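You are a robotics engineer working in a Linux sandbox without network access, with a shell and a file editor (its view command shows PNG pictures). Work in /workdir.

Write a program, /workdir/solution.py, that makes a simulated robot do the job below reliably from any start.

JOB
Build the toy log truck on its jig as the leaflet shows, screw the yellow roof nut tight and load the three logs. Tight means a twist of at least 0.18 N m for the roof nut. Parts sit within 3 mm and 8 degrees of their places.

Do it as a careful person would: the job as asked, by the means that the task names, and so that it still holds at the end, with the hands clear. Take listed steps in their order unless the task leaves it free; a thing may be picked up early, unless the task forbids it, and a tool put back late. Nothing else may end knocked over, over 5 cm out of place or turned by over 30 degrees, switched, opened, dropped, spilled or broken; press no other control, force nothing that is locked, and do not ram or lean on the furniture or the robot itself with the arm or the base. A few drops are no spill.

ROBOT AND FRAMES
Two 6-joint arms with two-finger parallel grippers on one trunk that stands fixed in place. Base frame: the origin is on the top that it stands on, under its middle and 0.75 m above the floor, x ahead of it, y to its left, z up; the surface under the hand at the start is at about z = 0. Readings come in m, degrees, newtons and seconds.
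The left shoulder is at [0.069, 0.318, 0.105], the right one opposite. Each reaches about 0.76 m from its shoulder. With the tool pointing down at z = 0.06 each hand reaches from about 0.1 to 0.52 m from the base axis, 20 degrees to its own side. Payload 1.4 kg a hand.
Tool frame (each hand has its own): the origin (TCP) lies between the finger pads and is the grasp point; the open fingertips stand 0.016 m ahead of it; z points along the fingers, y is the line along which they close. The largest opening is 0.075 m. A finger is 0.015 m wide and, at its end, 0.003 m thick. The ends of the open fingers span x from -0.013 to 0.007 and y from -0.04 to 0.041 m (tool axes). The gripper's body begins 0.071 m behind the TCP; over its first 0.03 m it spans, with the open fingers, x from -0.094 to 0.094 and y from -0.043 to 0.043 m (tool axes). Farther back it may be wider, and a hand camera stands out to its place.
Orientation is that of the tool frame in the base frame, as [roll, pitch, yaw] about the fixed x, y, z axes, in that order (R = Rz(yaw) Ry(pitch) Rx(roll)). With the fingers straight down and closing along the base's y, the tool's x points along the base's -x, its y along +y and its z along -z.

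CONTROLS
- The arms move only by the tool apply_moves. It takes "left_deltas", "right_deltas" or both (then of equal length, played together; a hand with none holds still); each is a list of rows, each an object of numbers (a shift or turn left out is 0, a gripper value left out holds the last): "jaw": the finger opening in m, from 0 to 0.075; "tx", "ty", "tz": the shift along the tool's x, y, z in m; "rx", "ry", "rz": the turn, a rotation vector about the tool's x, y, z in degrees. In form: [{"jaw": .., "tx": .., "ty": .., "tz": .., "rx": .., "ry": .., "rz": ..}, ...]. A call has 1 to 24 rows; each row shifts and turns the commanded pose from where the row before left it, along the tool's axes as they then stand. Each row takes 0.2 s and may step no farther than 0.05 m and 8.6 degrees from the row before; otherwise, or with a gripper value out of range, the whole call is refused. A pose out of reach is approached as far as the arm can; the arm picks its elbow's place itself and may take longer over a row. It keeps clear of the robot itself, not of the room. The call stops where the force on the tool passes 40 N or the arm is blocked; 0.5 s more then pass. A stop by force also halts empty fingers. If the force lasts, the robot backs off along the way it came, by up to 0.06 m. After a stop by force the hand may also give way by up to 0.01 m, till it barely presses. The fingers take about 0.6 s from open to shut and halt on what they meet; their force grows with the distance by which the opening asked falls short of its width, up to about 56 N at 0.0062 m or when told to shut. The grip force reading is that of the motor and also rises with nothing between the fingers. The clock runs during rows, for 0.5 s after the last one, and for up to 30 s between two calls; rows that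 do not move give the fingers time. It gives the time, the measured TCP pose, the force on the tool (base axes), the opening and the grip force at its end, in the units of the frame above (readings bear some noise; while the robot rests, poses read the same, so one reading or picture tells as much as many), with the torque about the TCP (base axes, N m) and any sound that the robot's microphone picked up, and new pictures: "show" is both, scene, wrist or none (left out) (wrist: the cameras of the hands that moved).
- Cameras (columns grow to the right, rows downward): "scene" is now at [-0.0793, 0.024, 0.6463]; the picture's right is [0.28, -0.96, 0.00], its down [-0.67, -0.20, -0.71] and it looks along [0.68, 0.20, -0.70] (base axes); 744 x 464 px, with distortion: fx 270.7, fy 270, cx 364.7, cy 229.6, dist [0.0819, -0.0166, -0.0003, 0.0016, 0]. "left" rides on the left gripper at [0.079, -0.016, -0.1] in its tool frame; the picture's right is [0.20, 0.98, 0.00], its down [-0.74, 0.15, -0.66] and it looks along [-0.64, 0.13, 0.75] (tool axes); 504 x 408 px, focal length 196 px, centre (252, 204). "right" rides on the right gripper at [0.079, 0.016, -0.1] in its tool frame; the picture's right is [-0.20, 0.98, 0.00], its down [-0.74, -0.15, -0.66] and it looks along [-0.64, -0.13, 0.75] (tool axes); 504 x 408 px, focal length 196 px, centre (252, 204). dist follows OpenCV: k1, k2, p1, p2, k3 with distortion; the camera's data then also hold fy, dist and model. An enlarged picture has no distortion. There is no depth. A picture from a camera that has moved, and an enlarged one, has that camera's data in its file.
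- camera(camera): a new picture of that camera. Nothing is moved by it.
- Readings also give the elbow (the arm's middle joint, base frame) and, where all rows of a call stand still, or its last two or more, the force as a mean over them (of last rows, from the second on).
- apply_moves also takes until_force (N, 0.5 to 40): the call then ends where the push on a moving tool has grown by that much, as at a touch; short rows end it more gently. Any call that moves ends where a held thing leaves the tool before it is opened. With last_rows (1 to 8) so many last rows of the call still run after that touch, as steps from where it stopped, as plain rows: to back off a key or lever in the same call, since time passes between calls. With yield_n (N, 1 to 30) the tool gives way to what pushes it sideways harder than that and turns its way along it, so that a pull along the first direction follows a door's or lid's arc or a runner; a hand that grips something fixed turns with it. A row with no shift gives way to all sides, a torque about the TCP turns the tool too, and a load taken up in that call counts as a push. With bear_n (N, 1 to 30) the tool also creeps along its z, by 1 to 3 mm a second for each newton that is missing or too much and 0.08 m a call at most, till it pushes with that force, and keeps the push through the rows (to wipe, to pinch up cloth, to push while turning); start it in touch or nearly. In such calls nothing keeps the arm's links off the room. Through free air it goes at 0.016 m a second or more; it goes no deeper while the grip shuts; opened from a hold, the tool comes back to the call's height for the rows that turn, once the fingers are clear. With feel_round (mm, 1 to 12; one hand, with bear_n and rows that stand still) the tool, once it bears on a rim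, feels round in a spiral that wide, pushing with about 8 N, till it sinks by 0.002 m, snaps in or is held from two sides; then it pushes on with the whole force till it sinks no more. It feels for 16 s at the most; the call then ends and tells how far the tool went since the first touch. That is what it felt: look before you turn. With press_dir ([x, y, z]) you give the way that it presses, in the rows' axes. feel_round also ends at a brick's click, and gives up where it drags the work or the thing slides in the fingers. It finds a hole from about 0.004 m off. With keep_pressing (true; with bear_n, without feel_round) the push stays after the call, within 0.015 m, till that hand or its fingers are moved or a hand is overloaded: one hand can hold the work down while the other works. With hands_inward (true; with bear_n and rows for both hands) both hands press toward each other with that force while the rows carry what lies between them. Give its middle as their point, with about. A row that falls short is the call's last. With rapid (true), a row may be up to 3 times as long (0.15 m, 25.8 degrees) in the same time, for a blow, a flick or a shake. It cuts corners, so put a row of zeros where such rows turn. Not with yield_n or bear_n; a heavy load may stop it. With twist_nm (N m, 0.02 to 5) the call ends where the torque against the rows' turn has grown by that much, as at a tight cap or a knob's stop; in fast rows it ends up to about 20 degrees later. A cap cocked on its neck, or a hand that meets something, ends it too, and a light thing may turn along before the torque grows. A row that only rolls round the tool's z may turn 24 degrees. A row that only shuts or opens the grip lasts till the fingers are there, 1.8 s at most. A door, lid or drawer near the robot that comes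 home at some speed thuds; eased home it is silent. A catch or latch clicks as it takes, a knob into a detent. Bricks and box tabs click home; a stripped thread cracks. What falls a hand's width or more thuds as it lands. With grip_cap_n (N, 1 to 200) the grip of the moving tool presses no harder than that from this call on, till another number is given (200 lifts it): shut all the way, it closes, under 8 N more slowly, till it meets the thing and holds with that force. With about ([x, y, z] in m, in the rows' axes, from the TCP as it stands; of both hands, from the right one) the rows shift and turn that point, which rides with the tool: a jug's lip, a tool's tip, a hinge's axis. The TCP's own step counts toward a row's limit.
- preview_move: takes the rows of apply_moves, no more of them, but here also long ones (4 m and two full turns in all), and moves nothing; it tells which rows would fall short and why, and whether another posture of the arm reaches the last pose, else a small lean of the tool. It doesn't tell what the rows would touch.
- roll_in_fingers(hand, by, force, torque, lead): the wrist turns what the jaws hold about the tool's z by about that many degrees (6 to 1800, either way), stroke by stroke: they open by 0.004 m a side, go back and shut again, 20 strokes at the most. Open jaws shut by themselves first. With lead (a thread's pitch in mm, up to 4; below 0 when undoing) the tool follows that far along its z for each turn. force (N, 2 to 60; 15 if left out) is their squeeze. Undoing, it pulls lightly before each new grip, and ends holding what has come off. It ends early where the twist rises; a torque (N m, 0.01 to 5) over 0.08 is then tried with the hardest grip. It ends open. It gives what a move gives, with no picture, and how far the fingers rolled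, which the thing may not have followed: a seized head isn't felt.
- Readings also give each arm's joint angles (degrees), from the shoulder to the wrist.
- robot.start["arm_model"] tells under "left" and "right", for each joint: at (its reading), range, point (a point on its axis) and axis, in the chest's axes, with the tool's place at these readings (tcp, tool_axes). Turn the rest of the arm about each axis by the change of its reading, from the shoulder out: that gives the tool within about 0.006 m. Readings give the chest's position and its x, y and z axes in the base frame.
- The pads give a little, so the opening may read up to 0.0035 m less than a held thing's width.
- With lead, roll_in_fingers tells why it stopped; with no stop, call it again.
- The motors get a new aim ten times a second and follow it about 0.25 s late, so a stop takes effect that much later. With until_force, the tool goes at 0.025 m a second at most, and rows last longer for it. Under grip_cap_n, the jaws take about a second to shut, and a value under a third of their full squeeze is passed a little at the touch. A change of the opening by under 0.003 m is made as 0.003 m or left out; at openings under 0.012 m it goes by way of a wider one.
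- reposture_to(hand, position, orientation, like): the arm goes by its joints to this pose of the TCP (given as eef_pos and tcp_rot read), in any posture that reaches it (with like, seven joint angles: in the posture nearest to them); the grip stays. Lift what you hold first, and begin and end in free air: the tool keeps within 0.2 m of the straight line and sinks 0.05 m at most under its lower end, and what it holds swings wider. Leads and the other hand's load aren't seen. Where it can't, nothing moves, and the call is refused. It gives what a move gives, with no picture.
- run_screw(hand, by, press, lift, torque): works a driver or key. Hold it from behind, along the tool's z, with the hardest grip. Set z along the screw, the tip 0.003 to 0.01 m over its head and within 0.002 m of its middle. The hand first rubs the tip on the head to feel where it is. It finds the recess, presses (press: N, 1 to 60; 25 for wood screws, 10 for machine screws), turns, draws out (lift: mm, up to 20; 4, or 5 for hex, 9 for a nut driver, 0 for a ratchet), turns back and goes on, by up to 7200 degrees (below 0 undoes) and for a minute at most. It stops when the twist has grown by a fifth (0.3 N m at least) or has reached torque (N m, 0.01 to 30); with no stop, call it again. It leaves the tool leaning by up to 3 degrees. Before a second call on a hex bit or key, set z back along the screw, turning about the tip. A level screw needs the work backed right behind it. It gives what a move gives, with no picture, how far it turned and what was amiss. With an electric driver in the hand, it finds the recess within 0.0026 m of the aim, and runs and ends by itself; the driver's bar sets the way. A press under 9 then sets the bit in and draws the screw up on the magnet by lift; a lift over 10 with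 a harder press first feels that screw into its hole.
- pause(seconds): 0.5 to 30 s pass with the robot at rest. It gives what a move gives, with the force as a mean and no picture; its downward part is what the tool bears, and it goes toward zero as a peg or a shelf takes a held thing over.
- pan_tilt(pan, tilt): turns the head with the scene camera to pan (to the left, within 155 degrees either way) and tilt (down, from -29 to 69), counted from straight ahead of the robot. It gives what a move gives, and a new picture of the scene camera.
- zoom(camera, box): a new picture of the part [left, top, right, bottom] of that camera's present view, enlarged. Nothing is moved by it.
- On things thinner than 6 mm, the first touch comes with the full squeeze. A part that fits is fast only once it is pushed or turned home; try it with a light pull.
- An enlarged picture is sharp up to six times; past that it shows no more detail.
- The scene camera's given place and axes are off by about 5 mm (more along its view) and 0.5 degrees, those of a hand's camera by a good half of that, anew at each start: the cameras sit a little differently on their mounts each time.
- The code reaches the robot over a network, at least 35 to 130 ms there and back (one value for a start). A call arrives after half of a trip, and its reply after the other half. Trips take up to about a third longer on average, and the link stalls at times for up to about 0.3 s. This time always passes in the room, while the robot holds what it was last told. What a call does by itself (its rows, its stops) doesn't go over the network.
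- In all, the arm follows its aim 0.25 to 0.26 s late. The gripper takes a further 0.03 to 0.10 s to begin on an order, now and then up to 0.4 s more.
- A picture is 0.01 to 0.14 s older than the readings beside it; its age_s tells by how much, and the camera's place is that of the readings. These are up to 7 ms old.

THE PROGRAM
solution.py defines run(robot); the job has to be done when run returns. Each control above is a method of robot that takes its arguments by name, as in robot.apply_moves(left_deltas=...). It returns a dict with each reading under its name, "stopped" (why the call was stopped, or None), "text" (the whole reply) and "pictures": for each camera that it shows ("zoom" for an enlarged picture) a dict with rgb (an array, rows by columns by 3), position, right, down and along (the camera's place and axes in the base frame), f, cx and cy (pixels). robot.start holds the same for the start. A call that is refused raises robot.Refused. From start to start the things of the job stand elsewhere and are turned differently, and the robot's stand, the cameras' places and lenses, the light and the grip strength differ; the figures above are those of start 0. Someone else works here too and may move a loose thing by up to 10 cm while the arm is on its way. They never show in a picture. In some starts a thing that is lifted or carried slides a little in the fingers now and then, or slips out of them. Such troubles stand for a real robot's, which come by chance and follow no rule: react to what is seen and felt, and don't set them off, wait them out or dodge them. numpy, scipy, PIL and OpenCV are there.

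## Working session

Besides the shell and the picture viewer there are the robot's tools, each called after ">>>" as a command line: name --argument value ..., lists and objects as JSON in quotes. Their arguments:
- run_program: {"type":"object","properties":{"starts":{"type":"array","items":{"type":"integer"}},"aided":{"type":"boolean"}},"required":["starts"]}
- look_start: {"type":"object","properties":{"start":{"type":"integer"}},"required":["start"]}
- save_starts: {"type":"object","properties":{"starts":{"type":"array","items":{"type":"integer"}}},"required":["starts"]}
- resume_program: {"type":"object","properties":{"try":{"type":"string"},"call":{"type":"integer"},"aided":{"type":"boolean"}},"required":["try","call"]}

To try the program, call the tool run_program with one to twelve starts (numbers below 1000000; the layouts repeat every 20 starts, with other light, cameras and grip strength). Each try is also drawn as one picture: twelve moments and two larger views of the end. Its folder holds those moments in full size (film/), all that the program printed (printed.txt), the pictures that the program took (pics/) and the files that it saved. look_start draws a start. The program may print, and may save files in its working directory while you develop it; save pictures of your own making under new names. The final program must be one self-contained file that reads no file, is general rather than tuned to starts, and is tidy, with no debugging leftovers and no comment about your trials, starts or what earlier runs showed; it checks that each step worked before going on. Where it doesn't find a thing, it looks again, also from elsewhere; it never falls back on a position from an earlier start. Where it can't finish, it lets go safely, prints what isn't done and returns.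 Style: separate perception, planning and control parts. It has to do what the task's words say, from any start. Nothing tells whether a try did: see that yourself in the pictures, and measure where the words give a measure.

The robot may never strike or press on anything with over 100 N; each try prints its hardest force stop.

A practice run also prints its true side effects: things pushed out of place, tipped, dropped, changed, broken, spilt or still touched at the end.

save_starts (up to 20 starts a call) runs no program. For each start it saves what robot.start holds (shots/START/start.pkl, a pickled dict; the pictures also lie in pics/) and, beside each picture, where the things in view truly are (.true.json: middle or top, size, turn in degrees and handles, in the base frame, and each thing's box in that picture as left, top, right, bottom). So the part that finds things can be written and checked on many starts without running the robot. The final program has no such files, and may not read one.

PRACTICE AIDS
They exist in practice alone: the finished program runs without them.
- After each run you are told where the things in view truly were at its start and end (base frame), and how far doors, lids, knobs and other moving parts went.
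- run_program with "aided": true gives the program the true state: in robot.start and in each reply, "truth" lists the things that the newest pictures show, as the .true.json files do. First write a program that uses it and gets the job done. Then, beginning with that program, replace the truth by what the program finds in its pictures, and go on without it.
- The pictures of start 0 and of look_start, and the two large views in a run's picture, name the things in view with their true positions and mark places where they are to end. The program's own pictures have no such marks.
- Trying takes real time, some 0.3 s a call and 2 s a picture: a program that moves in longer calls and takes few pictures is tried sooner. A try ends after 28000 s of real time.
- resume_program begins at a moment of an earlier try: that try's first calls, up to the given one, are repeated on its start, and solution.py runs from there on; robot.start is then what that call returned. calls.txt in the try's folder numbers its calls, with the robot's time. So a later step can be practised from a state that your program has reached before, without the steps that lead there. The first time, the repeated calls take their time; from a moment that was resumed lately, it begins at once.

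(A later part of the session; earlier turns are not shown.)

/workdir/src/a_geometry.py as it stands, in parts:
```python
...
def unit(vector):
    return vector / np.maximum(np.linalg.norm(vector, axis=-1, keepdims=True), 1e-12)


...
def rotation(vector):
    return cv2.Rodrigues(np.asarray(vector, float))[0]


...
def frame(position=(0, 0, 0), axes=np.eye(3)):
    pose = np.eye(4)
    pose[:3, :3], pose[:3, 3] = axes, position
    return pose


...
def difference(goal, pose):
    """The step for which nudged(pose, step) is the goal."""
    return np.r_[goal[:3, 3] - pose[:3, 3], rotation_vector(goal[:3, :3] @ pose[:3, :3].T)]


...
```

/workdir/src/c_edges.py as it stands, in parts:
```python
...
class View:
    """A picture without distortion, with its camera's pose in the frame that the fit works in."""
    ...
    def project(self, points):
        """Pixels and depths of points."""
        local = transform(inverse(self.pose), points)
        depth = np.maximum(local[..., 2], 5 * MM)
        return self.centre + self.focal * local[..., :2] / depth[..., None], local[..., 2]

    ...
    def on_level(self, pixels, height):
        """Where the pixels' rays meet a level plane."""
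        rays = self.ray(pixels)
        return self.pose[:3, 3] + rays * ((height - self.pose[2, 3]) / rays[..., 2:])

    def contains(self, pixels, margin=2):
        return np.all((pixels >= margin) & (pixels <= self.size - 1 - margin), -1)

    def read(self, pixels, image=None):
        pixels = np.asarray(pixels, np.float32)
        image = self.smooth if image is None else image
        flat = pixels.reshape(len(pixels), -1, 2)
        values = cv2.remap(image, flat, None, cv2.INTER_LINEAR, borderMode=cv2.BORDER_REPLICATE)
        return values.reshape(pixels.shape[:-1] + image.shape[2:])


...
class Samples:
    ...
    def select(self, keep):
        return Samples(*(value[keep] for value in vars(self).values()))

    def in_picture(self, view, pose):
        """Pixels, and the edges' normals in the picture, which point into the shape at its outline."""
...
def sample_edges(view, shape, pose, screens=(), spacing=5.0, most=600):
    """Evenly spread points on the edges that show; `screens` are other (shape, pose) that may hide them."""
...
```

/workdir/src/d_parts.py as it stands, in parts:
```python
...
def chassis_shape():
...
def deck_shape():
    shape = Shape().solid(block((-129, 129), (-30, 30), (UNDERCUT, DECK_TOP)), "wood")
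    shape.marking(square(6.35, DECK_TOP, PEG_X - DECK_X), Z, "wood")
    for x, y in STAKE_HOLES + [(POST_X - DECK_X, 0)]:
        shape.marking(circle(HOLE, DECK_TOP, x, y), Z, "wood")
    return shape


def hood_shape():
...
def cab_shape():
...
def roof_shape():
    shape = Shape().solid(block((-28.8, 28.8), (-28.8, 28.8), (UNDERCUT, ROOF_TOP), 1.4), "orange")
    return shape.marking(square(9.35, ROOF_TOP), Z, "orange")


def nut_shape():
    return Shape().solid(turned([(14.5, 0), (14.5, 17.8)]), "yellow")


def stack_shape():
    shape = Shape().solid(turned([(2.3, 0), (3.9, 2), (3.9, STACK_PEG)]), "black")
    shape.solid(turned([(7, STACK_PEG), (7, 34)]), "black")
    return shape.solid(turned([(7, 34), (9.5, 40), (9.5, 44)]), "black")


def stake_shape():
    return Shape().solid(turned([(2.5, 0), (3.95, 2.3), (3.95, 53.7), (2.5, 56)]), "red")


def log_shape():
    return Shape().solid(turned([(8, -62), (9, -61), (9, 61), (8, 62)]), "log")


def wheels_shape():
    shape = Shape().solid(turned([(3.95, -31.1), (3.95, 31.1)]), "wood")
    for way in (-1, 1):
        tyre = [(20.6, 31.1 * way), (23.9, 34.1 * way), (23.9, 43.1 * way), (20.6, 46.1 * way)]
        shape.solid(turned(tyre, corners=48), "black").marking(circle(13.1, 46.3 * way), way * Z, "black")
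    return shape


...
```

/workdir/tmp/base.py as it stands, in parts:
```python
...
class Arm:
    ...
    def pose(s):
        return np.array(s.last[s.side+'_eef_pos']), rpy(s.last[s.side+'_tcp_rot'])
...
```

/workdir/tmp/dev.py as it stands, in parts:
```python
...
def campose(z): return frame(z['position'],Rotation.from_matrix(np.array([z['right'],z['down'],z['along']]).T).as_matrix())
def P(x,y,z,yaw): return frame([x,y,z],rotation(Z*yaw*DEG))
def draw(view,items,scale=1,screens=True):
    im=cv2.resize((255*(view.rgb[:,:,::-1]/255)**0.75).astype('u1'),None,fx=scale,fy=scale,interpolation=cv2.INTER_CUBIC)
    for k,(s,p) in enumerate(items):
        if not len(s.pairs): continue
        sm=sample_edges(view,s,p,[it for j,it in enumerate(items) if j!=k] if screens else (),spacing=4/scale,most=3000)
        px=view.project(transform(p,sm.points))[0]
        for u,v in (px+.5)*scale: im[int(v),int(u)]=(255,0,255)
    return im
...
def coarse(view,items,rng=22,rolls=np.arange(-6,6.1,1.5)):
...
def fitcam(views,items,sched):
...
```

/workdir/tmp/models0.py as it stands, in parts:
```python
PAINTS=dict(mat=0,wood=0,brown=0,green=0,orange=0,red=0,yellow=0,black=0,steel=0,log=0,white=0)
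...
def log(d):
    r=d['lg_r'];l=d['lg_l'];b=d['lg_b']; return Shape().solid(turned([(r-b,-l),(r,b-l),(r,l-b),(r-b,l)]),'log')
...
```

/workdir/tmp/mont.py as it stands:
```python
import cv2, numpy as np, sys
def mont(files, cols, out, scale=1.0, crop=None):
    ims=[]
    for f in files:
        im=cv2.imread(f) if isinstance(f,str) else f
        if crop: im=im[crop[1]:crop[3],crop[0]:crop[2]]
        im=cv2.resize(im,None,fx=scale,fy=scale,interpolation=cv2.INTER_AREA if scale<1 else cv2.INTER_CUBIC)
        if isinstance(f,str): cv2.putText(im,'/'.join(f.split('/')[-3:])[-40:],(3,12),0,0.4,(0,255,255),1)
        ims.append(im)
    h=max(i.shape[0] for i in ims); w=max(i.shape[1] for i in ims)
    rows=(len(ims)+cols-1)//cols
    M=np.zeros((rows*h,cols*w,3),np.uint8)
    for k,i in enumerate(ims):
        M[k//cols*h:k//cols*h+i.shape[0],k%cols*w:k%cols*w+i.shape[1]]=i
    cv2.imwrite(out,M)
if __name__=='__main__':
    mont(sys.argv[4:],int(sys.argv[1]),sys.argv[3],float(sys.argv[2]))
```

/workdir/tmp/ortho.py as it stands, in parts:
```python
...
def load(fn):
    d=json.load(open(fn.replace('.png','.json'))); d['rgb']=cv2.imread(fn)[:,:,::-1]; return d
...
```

View /workdir/tmp/m.png

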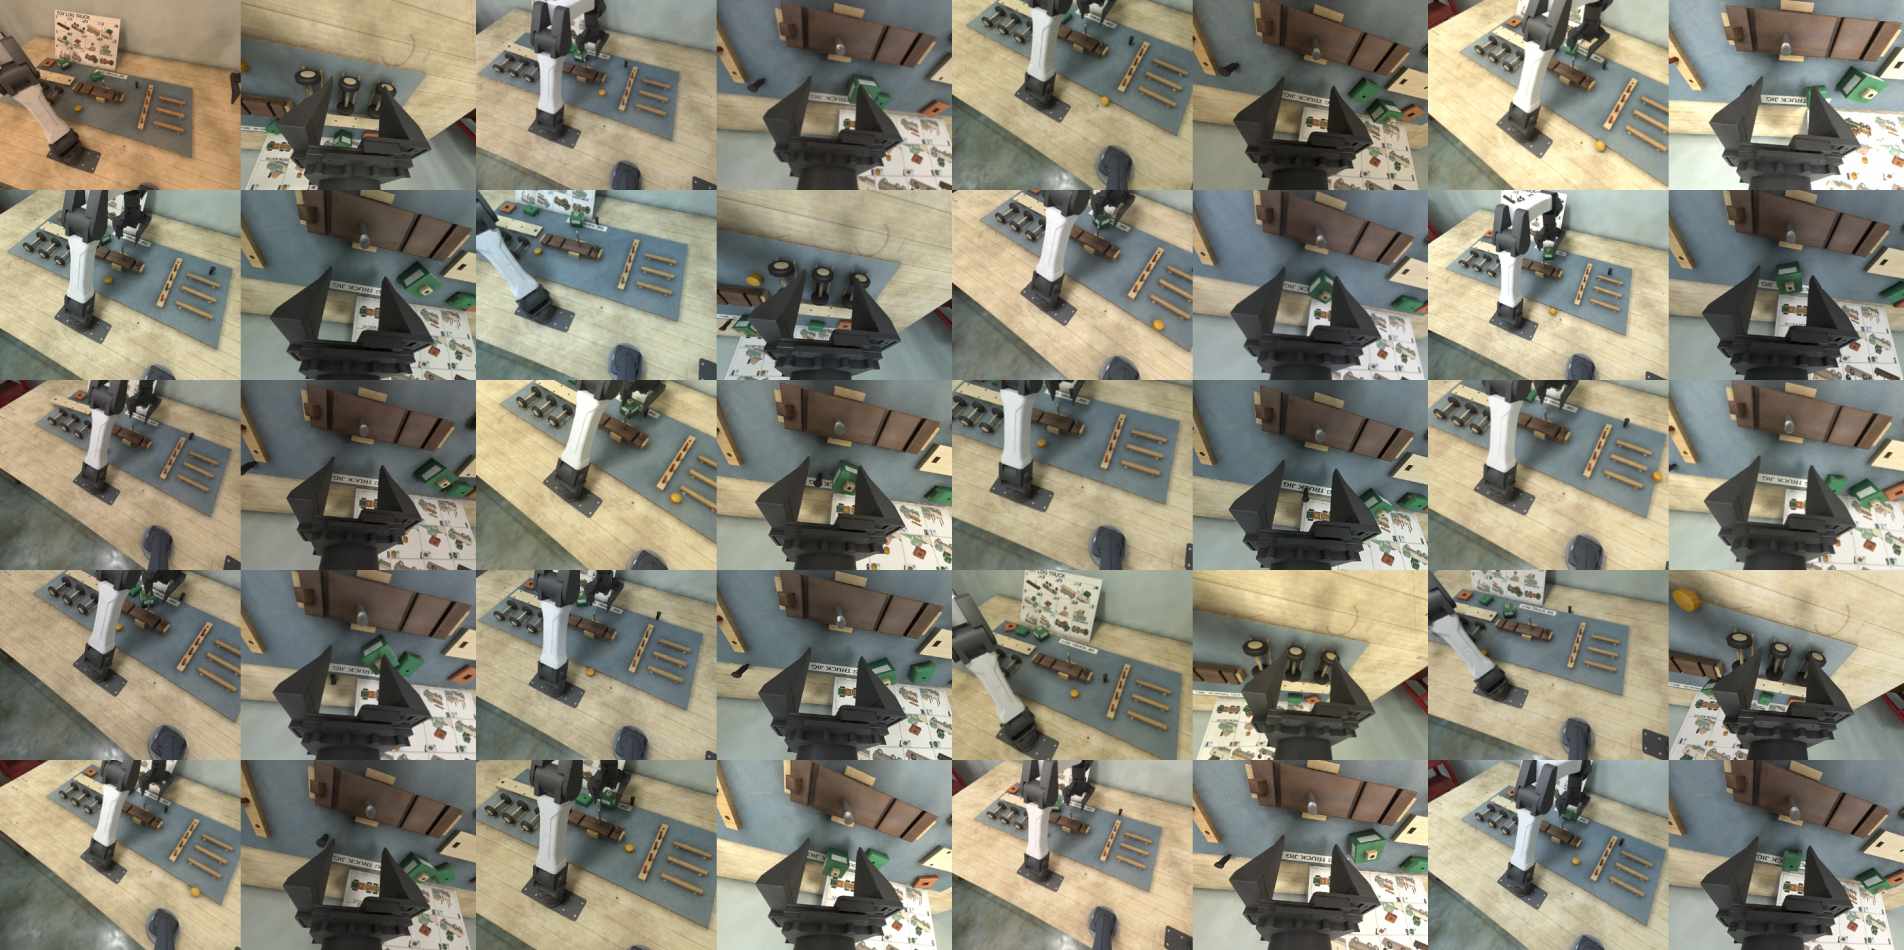

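```bash
cd /workdir && cat > tmp/t12.py <<'E'
# gather paint colours from the survey tiles, with truth-initialised poses
exec(open('tmp/dev.py').read())
exec(open('src/d_parts.py').read())
SH={'wheel set':wheels_shape(),'truck deck':deck_shape(),'truck cab':cab_shape(),'truck hood':hood_shape(),'cab roof':roof_shape(),'exhaust stack':stack_shape(),'load stake':stake_shape(),'toy log':log_shape(),'roof nut':nut_shape()}
def truth_items(s):
    th=json.load(open(glob.glob(f'shots/{s}/pics/*scene*.true.json')[0]))['things']; out=[(chassis_shape(),P(.342,.332,.025,-90))]; names=['chassis']
    for t in th:
        c=np.array(t['centre']); n=t['name']
        if n=='wheel set': p=frame(c,rotation(Y*np.pi/2))
        elif n=='toy log': p=frame(c,rotation(X*np.pi/2))
        elif t['tilt']>5: continue
        else: p=P(c[0],c[1],c[2]-t['size'][2]/2,t['yaw'])
        out.append((SH[n],p)); names.append(n)
    return out,names
res={}; ims=[]
for s in range(10):
    o=pickle.load(open(f'runs/007_start{s}/views.pkl','rb')); items,names=truth_items(s)
    vs=[View(z,campose(z)) for t,z,l in o if t=='tile']
    vs=[vs[i] for i in (0,3,4,5)]
    sc,p=coarse(vs[2],items,rolls=[-1,0,1])
    for v in vs: v.pose=p
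    fitcam(vs,items,[(8,4),(6,2.5),(4,1.5),(4,1.2)])
    print(s,difference(vs[0].pose,campose(o[5][1]))*[1e3,1e3,1e3,57,57,57])
    mats=[]
    for v in vs:
        g=np.array([(x,y,.011) for x in np.arange(.2,.52,.01) for y in np.arange(-.1,.75,.01)]); px=v.project(g)[0]; px=px[v.contains(px)]
        mat=np.median(v.read(px),0); mats.append(mat)
        for k,(sh,p) in enumerate(items):
            if names[k]=='wheel set' and p[1,3]>.55: continue
            sm=sample_edges(v,sh,p,[it for j,it in enumerate(items) if j!=k]); sm=sm.select(sm.outline)
            if len(sm.edge)<5: continue
            px,nr=sm.in_picture(v,p); c=v.read(px+3*nr)
            for pi in set(sm.paints): res.setdefault(list(PAINTS)[pi],[]).append((s,c[sm.paints==pi],mat))
        res.setdefault('mat',[]).append((s,v.read(v.project(g)[0][v.contains(v.project(g)[0])]),mat))
    print('   mat',np.round(mats).tolist())
    if s==3: pickle.dump([(v.pose) for v in vs],open('tmp/cam3.pkl','wb')); ims=[draw(v,items,1.25) for v in vs]
mont(ims,2,'tmp/m.png')
pickle.dump(res,open('tmp/paints.pkl','wb'))
for k,l in res.items():
    c=np.vstack([c*np.array([100,118,130])/m for s,c,m in l]); f=np.log(c+10); F=np.c_[f.mean(1),f[:,0]-f[:,1],f[:,1]-f[:,2]]
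    print(k,len(c),np.median(c,0).round(),np.percentile(F,[10,50,90],axis=0).T.round(2).tolist())
E
python tmp/t12.py
```

```text
0 [4.5651 2.6854 7.4709 0.0095 0.0808 0.4066]
   mat [[107.0, 100.0, 86.0], [105.0, 99.0, 87.0], [105.0, 99.0, 86.0], [101.0, 95.0, 79.0]]
1 [ 1.6442  4.2577 -5.187  -0.4734  0.3628  0.3927]
   mat [[96.0, 109.0, 111.0], [95.0, 109.0, 112.0], [98.0, 110.0, 114.0], [100.0, 111.0, 115.0]]
2 [ 7.7554 -1.1913  1.738   0.5901  1.0173  0.076 ]
   mat [[99.0, 112.0, 109.0], [98.0, 112.0, 111.0], [99.0, 112.0, 110.0], [93.0, 105.0, 95.0]]
3 [-1.0906  1.1223 -0.9811 -0.2637  0.0229  0.1001]
   mat [[137.0, 151.0, 145.0], [136.0, 151.0, 146.0], [137.0, 150.0, 146.0], [136.0, 148.0, 136.0]]
4 [ 1.7953  2.6064 -0.2259  0.0409 -0.2359  0.4065]
   mat [[113.0, 131.0, 131.0], [111.0, 131.0, 133.0], [112.0, 132.0, 133.0], [101.0, 120.0, 112.0]]
5 [ 0.3795 -5.2325 -4.5818  0.541   0.1445  0.0013]
   mat [[107.0, 133.0, 144.0], [106.0, 133.0, 146.0], [107.0, 134.0, 146.0], [107.0, 133.0, 143.0]]
6 [ 0.7711 -0.3461 -3.6015  0.0696 -0.2812  0.0188]
   mat [[115.0, 126.0, 128.0], [113.0, 127.0, 130.0], [114.0, 127.0, 131.0], [114.0, 125.0, 126.0]]
7 [-2.1297  2.8663  3.5444  0.5872 -0.0489  0.4657]
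   mat [[126.0, 144.0, 147.0], [122.0, 142.0, 145.0], [125.0, 145.0, 149.0], [125.0, 145.0, 147.0]]Traceback (most recent call last):
  File "/workdir/tmp/t12.py", line 17, in <module>
    o=pickle.load(open(f'runs/007_start{s}/views.pkl','rb')); items,names=truth_items(s)
                                                                          ~~~~~~~~~~~^^^
  File "/workdir/tmp/t12.py", line 13, in truth_items
    out.append((SH[n],p)); names.append(n)
                ~~^^^
KeyError: 'truck chassis'
```

View /workdir/tmp/m.png

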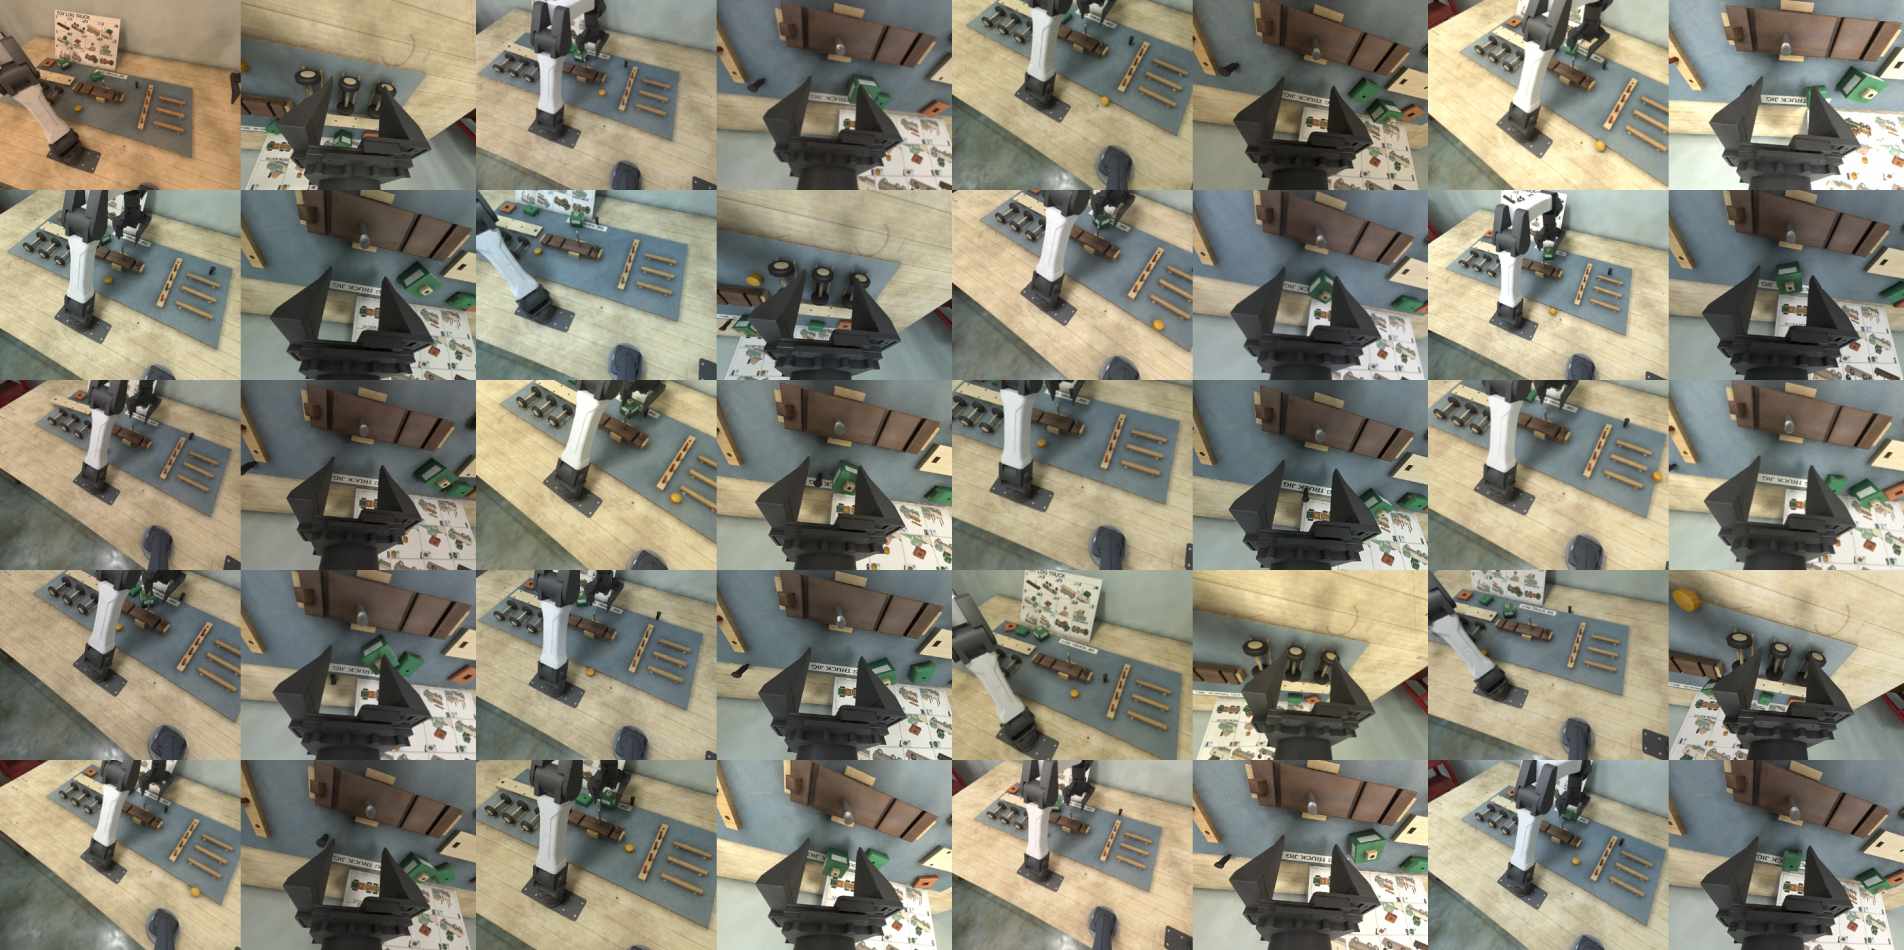

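```bash
cd /workdir && grep -l "truck chassis" shots/*/pics/*.true.json | head -30 | tr '\n' ' '; python - <<'E'
import json,glob
for f in glob.glob('/workdir/shots/8/pics/*.true.json'):
    for t in json.load(open(f))['things']:
        if 'chassis' in t['name']: print(t)
E
sed -i "s/        if n=='wheel set': p=/        if n=='truck chassis': continue\n        if n=='wheel set': p=/" tmp/t12.py && python tmp/t12.py | grep -v '   mat'
```

```text
shots/8/pics/000_left.true.json shots/8/pics/000_right.true.json shots/8/pics/000_scene.true.json {'name': 'truck chassis', 'centre': [0.342, 0.332, 0.08], 'size': [0.248, 0.056, 0.109], 'yaw': -90.0, 'tilt': 0, 'foot_top_z': [0.025, 0.134], 'box': [328, 174, 400, 224]}
{'name': 'truck chassis', 'centre': [0.342, 0.332, 0.08], 'size': [0.248, 0.056, 0.109], 'yaw': -90.0, 'tilt': 0, 'foot_top_z': [0.025, 0.134]}
{'name': 'truck chassis', 'centre': [0.342, 0.332, 0.08], 'size': [0.248, 0.056, 0.109], 'yaw': -90.0, 'tilt': 0, 'foot_top_z': [0.025, 0.134], 'box': [135, 7, 460, 154]}
0 [4.5651 2.6854 7.4709 0.0095 0.0808 0.4066]
1 [ 1.6442  4.2577 -5.187  -0.4734  0.3628  0.3927]
2 [ 7.7554 -1.1913  1.738   0.5901  1.0173  0.076 ]
3 [-1.0906  1.1223 -0.9811 -0.2637  0.0229  0.1001]
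4 [ 1.7953  2.6064 -0.2259  0.0409 -0.2359  0.4065]
5 [ 0.3795 -5.2325 -4.5818  0.541   0.1445  0.0013]
6 [ 0.7711 -0.3461 -3.6015  0.0696 -0.2812  0.0188]
7 [-2.1297  2.8663  3.5444  0.5872 -0.0489  0.4657]
8 [-4.0508 -4.5282 -2.3938  0.1035 -0.014  -0.1948]
9 [-2.9033  4.7228  1.3651 -0.2912  0.0744 -0.7548]
brown 3623 [85. 72. 63.] [[4.04, 4.42, 4.64], [0.09, 0.15, 0.19], [0.06, 0.12, 0.2]]
red 1981 [120.  60.  41.] [[4.06, 4.35, 5.1], [0.09, 0.58, 0.66], [0.19, 0.27, 0.34]]
log 4539 [127. 114.  94.] [[4.5, 4.79, 4.97], [-0.11, 0.14, 0.16], [-0.08, 0.25, 0.28]]
yellow 263 [161. 129.  52.] [[4.27, 4.75, 4.84], [0.18, 0.22, 0.24], [0.6, 0.79, 0.87]]
mat 42792 [100. 118. 130.] [[4.35, 4.83, 5.02], [-0.17, -0.14, 0.12], [-0.13, -0.1, 0.19]]
black 1108 [43. 45. 45.] [[3.68, 4.0, 4.29], [-0.07, -0.03, -0.0], [-0.07, -0.02, 0.02]]
steel 480 [75. 72. 72.] [[4.18, 4.41, 5.02], [-0.06, -0.01, 0.09], [-0.06, -0.01, 0.06]]
wood 2866 [132. 130. 114.] [[4.26, 4.91, 5.42], [-0.03, 0.01, 0.03], [0.02, 0.08, 0.12]]
green 2204 [48. 79. 65.] [[3.7, 4.29, 4.72], [-0.53, -0.44, -0.27], [0.04, 0.16, 0.24]]
orange 740 [93. 64. 50.] [[3.84, 4.34, 4.9], [0.21, 0.3, 0.33], [0.1, 0.19, 0.25]]
```

View /workdir/tmp/m.png

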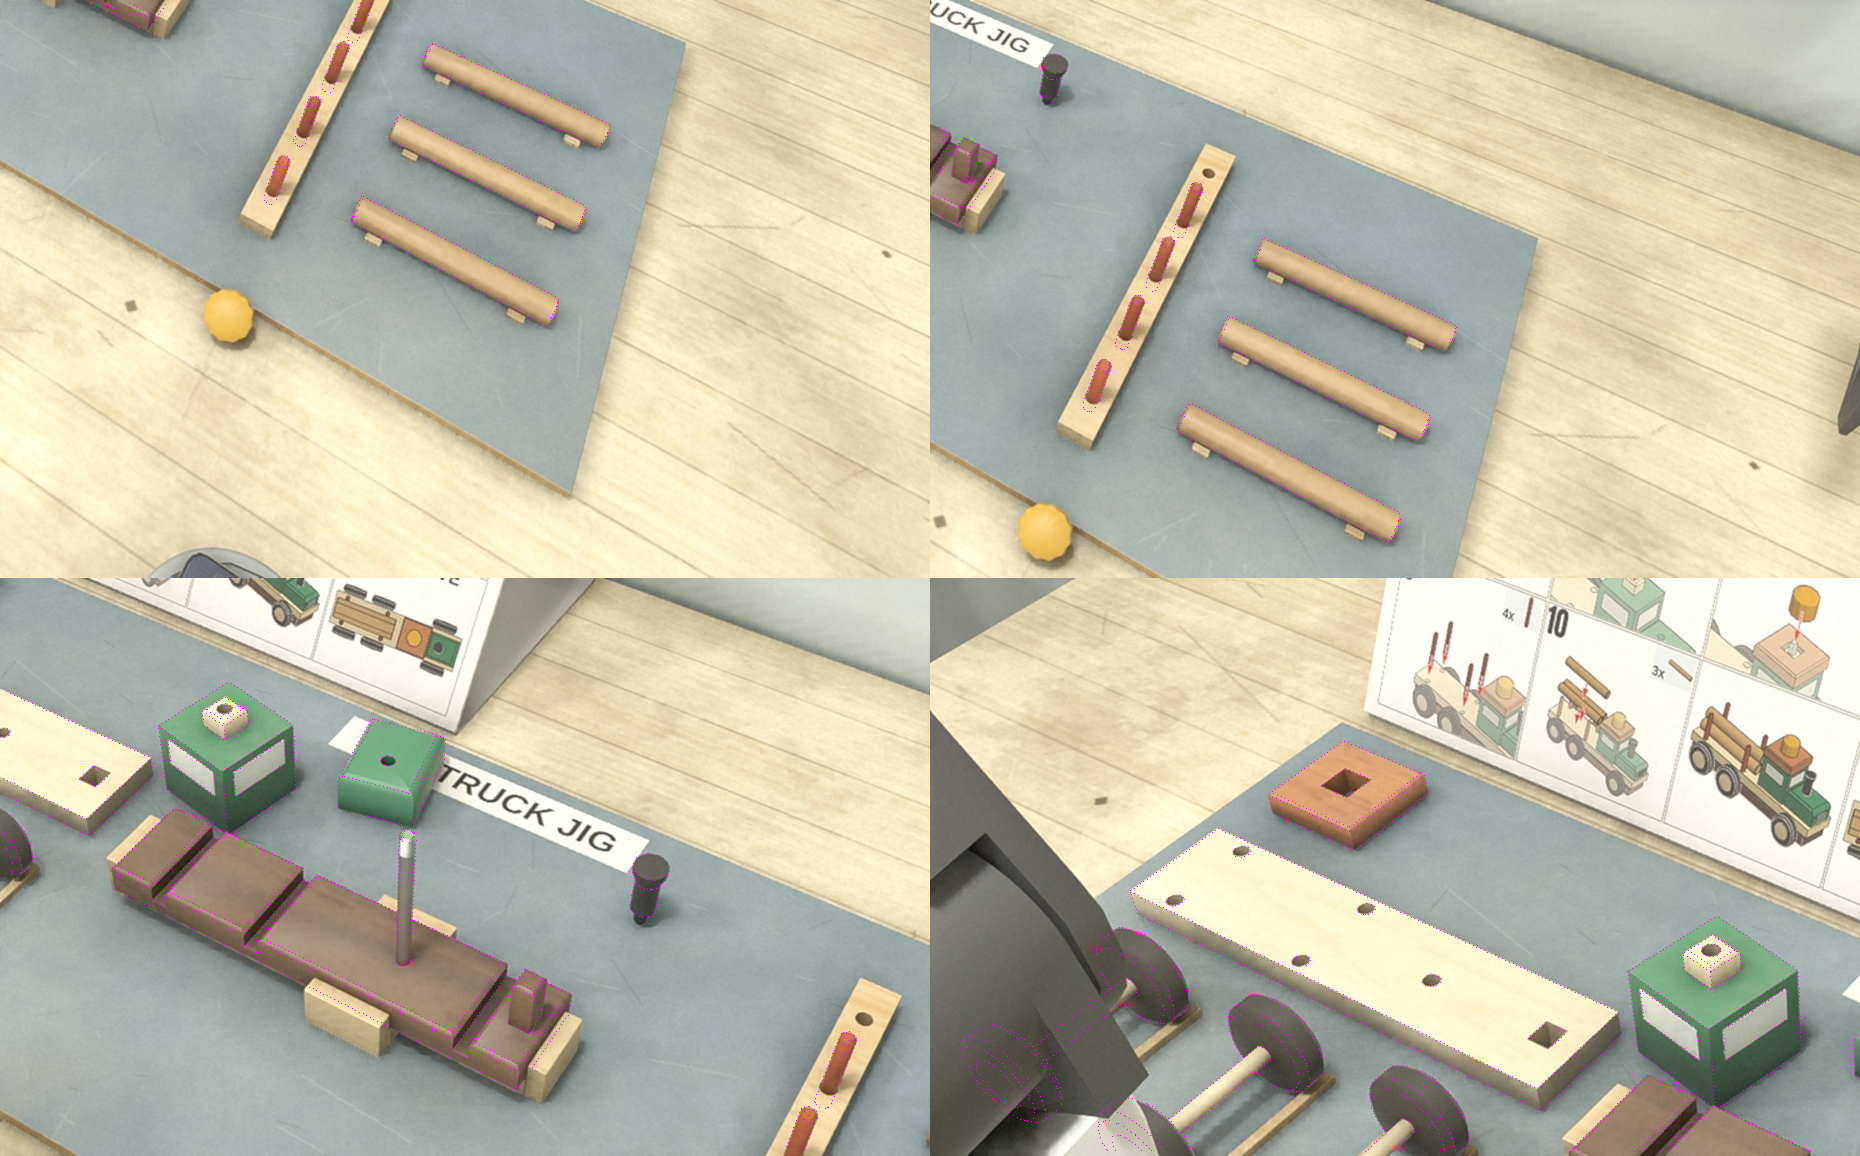

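```bash
cd /workdir && cat > tmp/t13.py <<'E'
exec(open('tmp/dev.py').read())
o=pickle.load(open(f'runs/007_start3/views.pkl','rb')); pose=pickle.load(open('tmp/cam3.pkl','rb'))[0]
vs=[View(z,pose) for t,z,l in o if t=='tile']; vs=[vs[i] for i in (0,3,4,5)]
def bp(u,v,z):
    k=(u>=930)+2*(v>=578); return (vs[k].on_level(np.array([u%930,v%578])/1.25-.5,z*MM)/MM).round(1)
print('rack',[bp(*p,23) for p in[(1205,144),(1236,156),(1092,431),(1060,419),(1208,173)]], bp(1090,448,11))
print('mat',[bp(*p,11) for p in[(1537,238),(685,42),(570,493),(1341,723)]])
b=bp(381,1056,11); print('side block',b,[(z,bp(381,1027,z)) for z in(33,35,37,39)])
for z in(37,): print([bp(*p,z) for p in[(304,989),(312,980),(389,1017),(381,1027),(378,901),(385,894),(456,929),(527,1071),(541,1077),(582,1019),(568,1012),(107,861),(150,816)]])
print('rail',[bp(*p,15) for p in[(1335,1078),(1326,1074),(1203,1008)]])
print('leaf bottom',[bp(*p,0) for p in[(457,733),(1365,716)]])
v=View(o[11][1],pose); cv2.imwrite('tmp/m.png',cv2.resize(o[11][1]['rgb'][:,:,::-1],None,fx=2,fy=2,interpolation=cv2.INTER_CUBIC))
E
python tmp/t13.py
```

```text
rack [array([473.3,  91.6,  23. ]), array([474.5,  69. ,  23. ]), array([228. ,  71.7,  23. ]), array([224.8,  90.8,  23. ]), array([449.1,  80.6,  23. ])] [223.7  68.9  11. ]
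mat [array([ 526.5, -129. ,   11. ]), array([ 527.2, -128.8,   11. ]), array([ 176.9, -128.8,   11. ]), array([526.4, 790.4,  11. ])]
side block [305.2 280.   11. ] [(33, array([306.5, 281.1,  33. ])), (35, array([305.2, 280.3,  35. ])), (37, array([303.9, 279.5,  37. ])), (39, array([302.6, 278.8,  39. ]))]
[array([303.5, 325. ,  37. ]), array([310.6, 324.8,  37. ]), array([311.3, 279.5,  37. ]), array([303.9, 279.5,  37. ]), array([374.4, 325. ,  37. ]), array([380.6, 324.5,  37. ]), array([379.5, 280.2,  37. ]), array([319., 206.,  37.]), array([319.4, 198.6,  37. ]), array([361.6, 197.8,  37. ]), array([361.8, 205.7,  37. ]), array([320.4, 464.6,  37. ]), array([360.5, 466.1,  37. ])]
rail [array([311.3, 593.8,  15. ]), array([311. , 599.1,  15. ]), array([312.9, 679.5,  15. ])]
leaf bottom [array([549.7, 375. ,   0. ]), array([549.7, 796.7,   0. ])]
```

View /workdir/tmp/m.png

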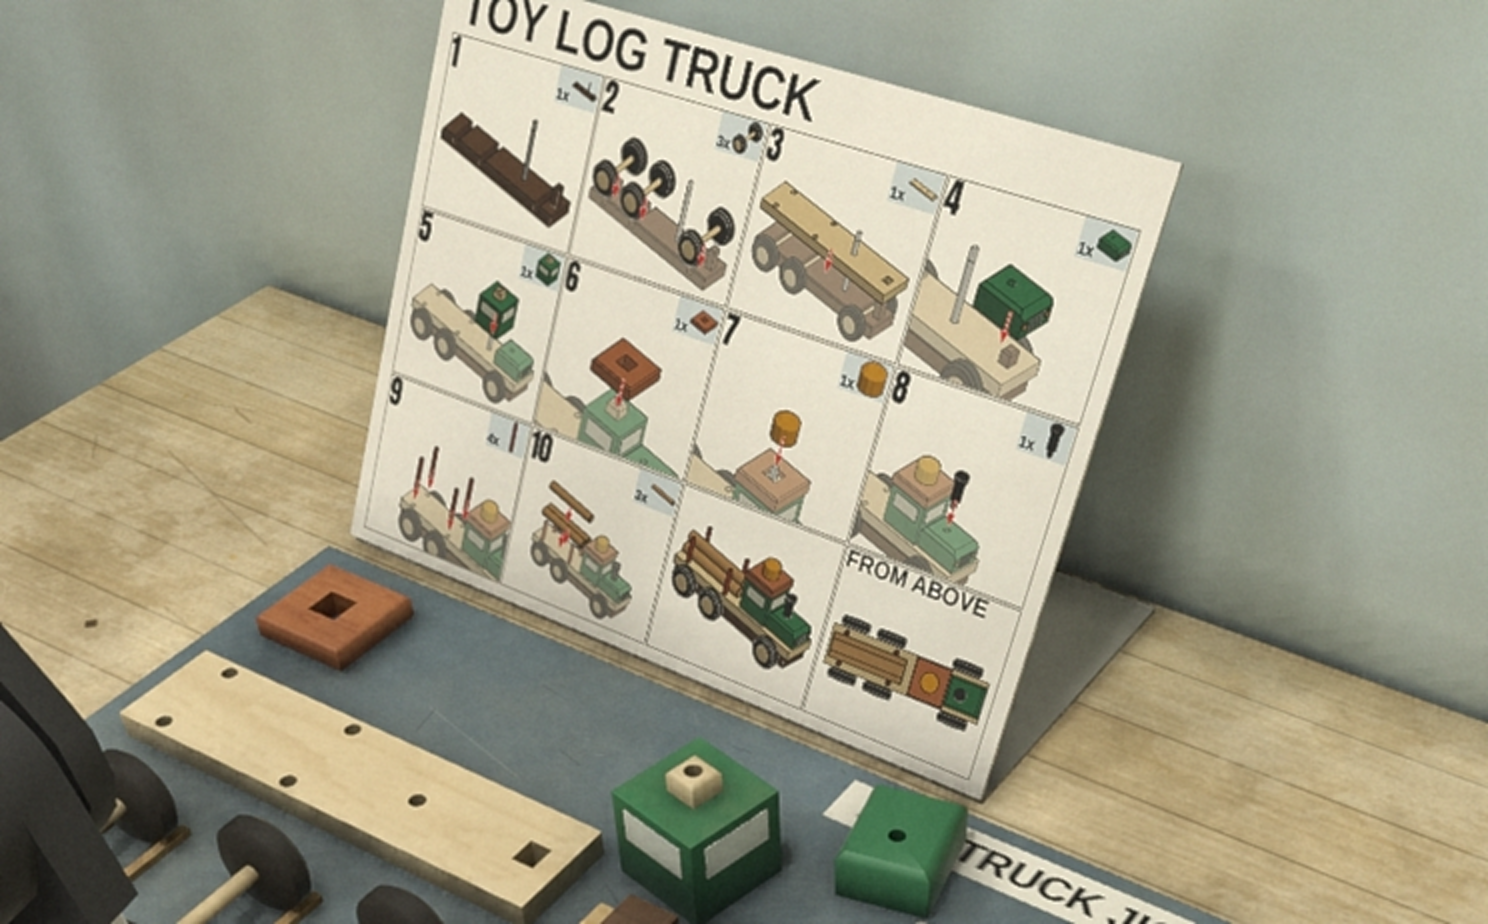

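```bash
cd /workdir && cat >> tmp/t13.py <<'E'
r=v.ray(np.array([1181,163])/2-.5); c=pose[:3,3]; print('top',c+r*(0.375-c[1])/r[1])
b=v.on_level(np.array([981,801])/2-.5,0); t=c+r*(b[1]-c[1])/r[1]; print(b,t,np.linalg.norm(t-b),np.degrees(np.arctan2(t[0]-b[0],t[2])))
print(v.on_level(np.array([1155,608])/2-.5,0))
o5=pickle.load(open('runs/005_start0/views.pkl','rb')); z=o5[2][1]; vv=View(z,campose(z))
u=unit(t-b); g=np.mgrid[0:900,0:1300]*0.1e-3
Pw=b+u*(0.1-g[0][...,None])+Y*(0.125-g[1][...,None])
im=cv2.remap(vv.rgb,vv.project(Pw)[0].astype('f4'),None,cv2.INTER_CUBIC).clip(0,255).astype('u1')[:,:,::-1]
cv2.imwrite('tmp/m.png',im)
E
python tmp/t13.py | tail -3
```

```text
top [0.6993 0.375  0.2635]
[0.5489 0.3757 0.    ] [0.7009 0.3757 0.2627] 0.30350980732462035 30.04896328440365
[0.7408 0.3739 0.    ]
```

View /workdir/tmp/m.png

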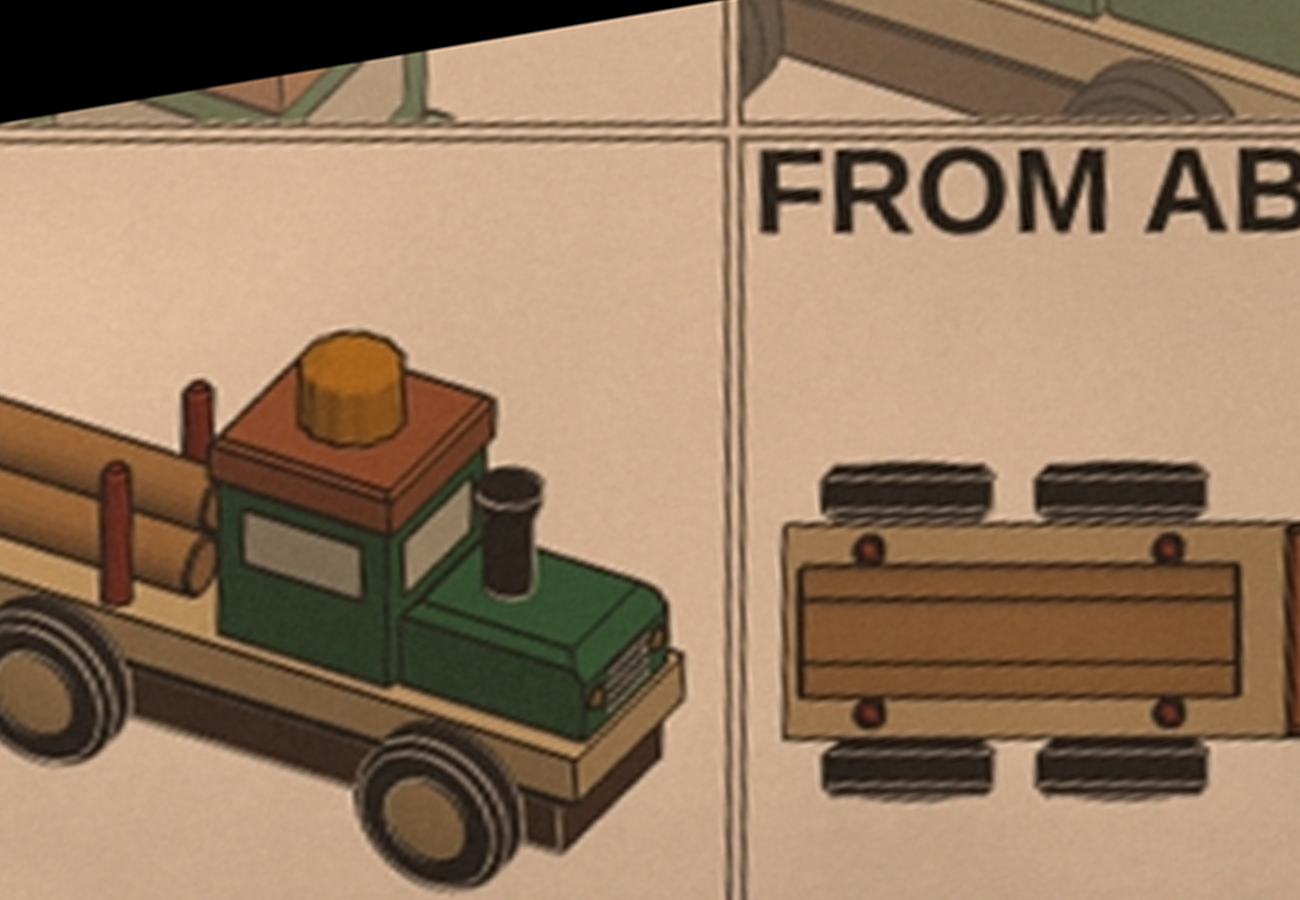

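```bash
cd /workdir && sed -i 's/g=np.mgrid\[0:900,0:1300\]\*0.1e-3/g=np.mgrid[420:850,750:1900]*0.1e-3/' tmp/t13.py && python tmp/t13.py >/dev/null
```

```text
(no output)
```

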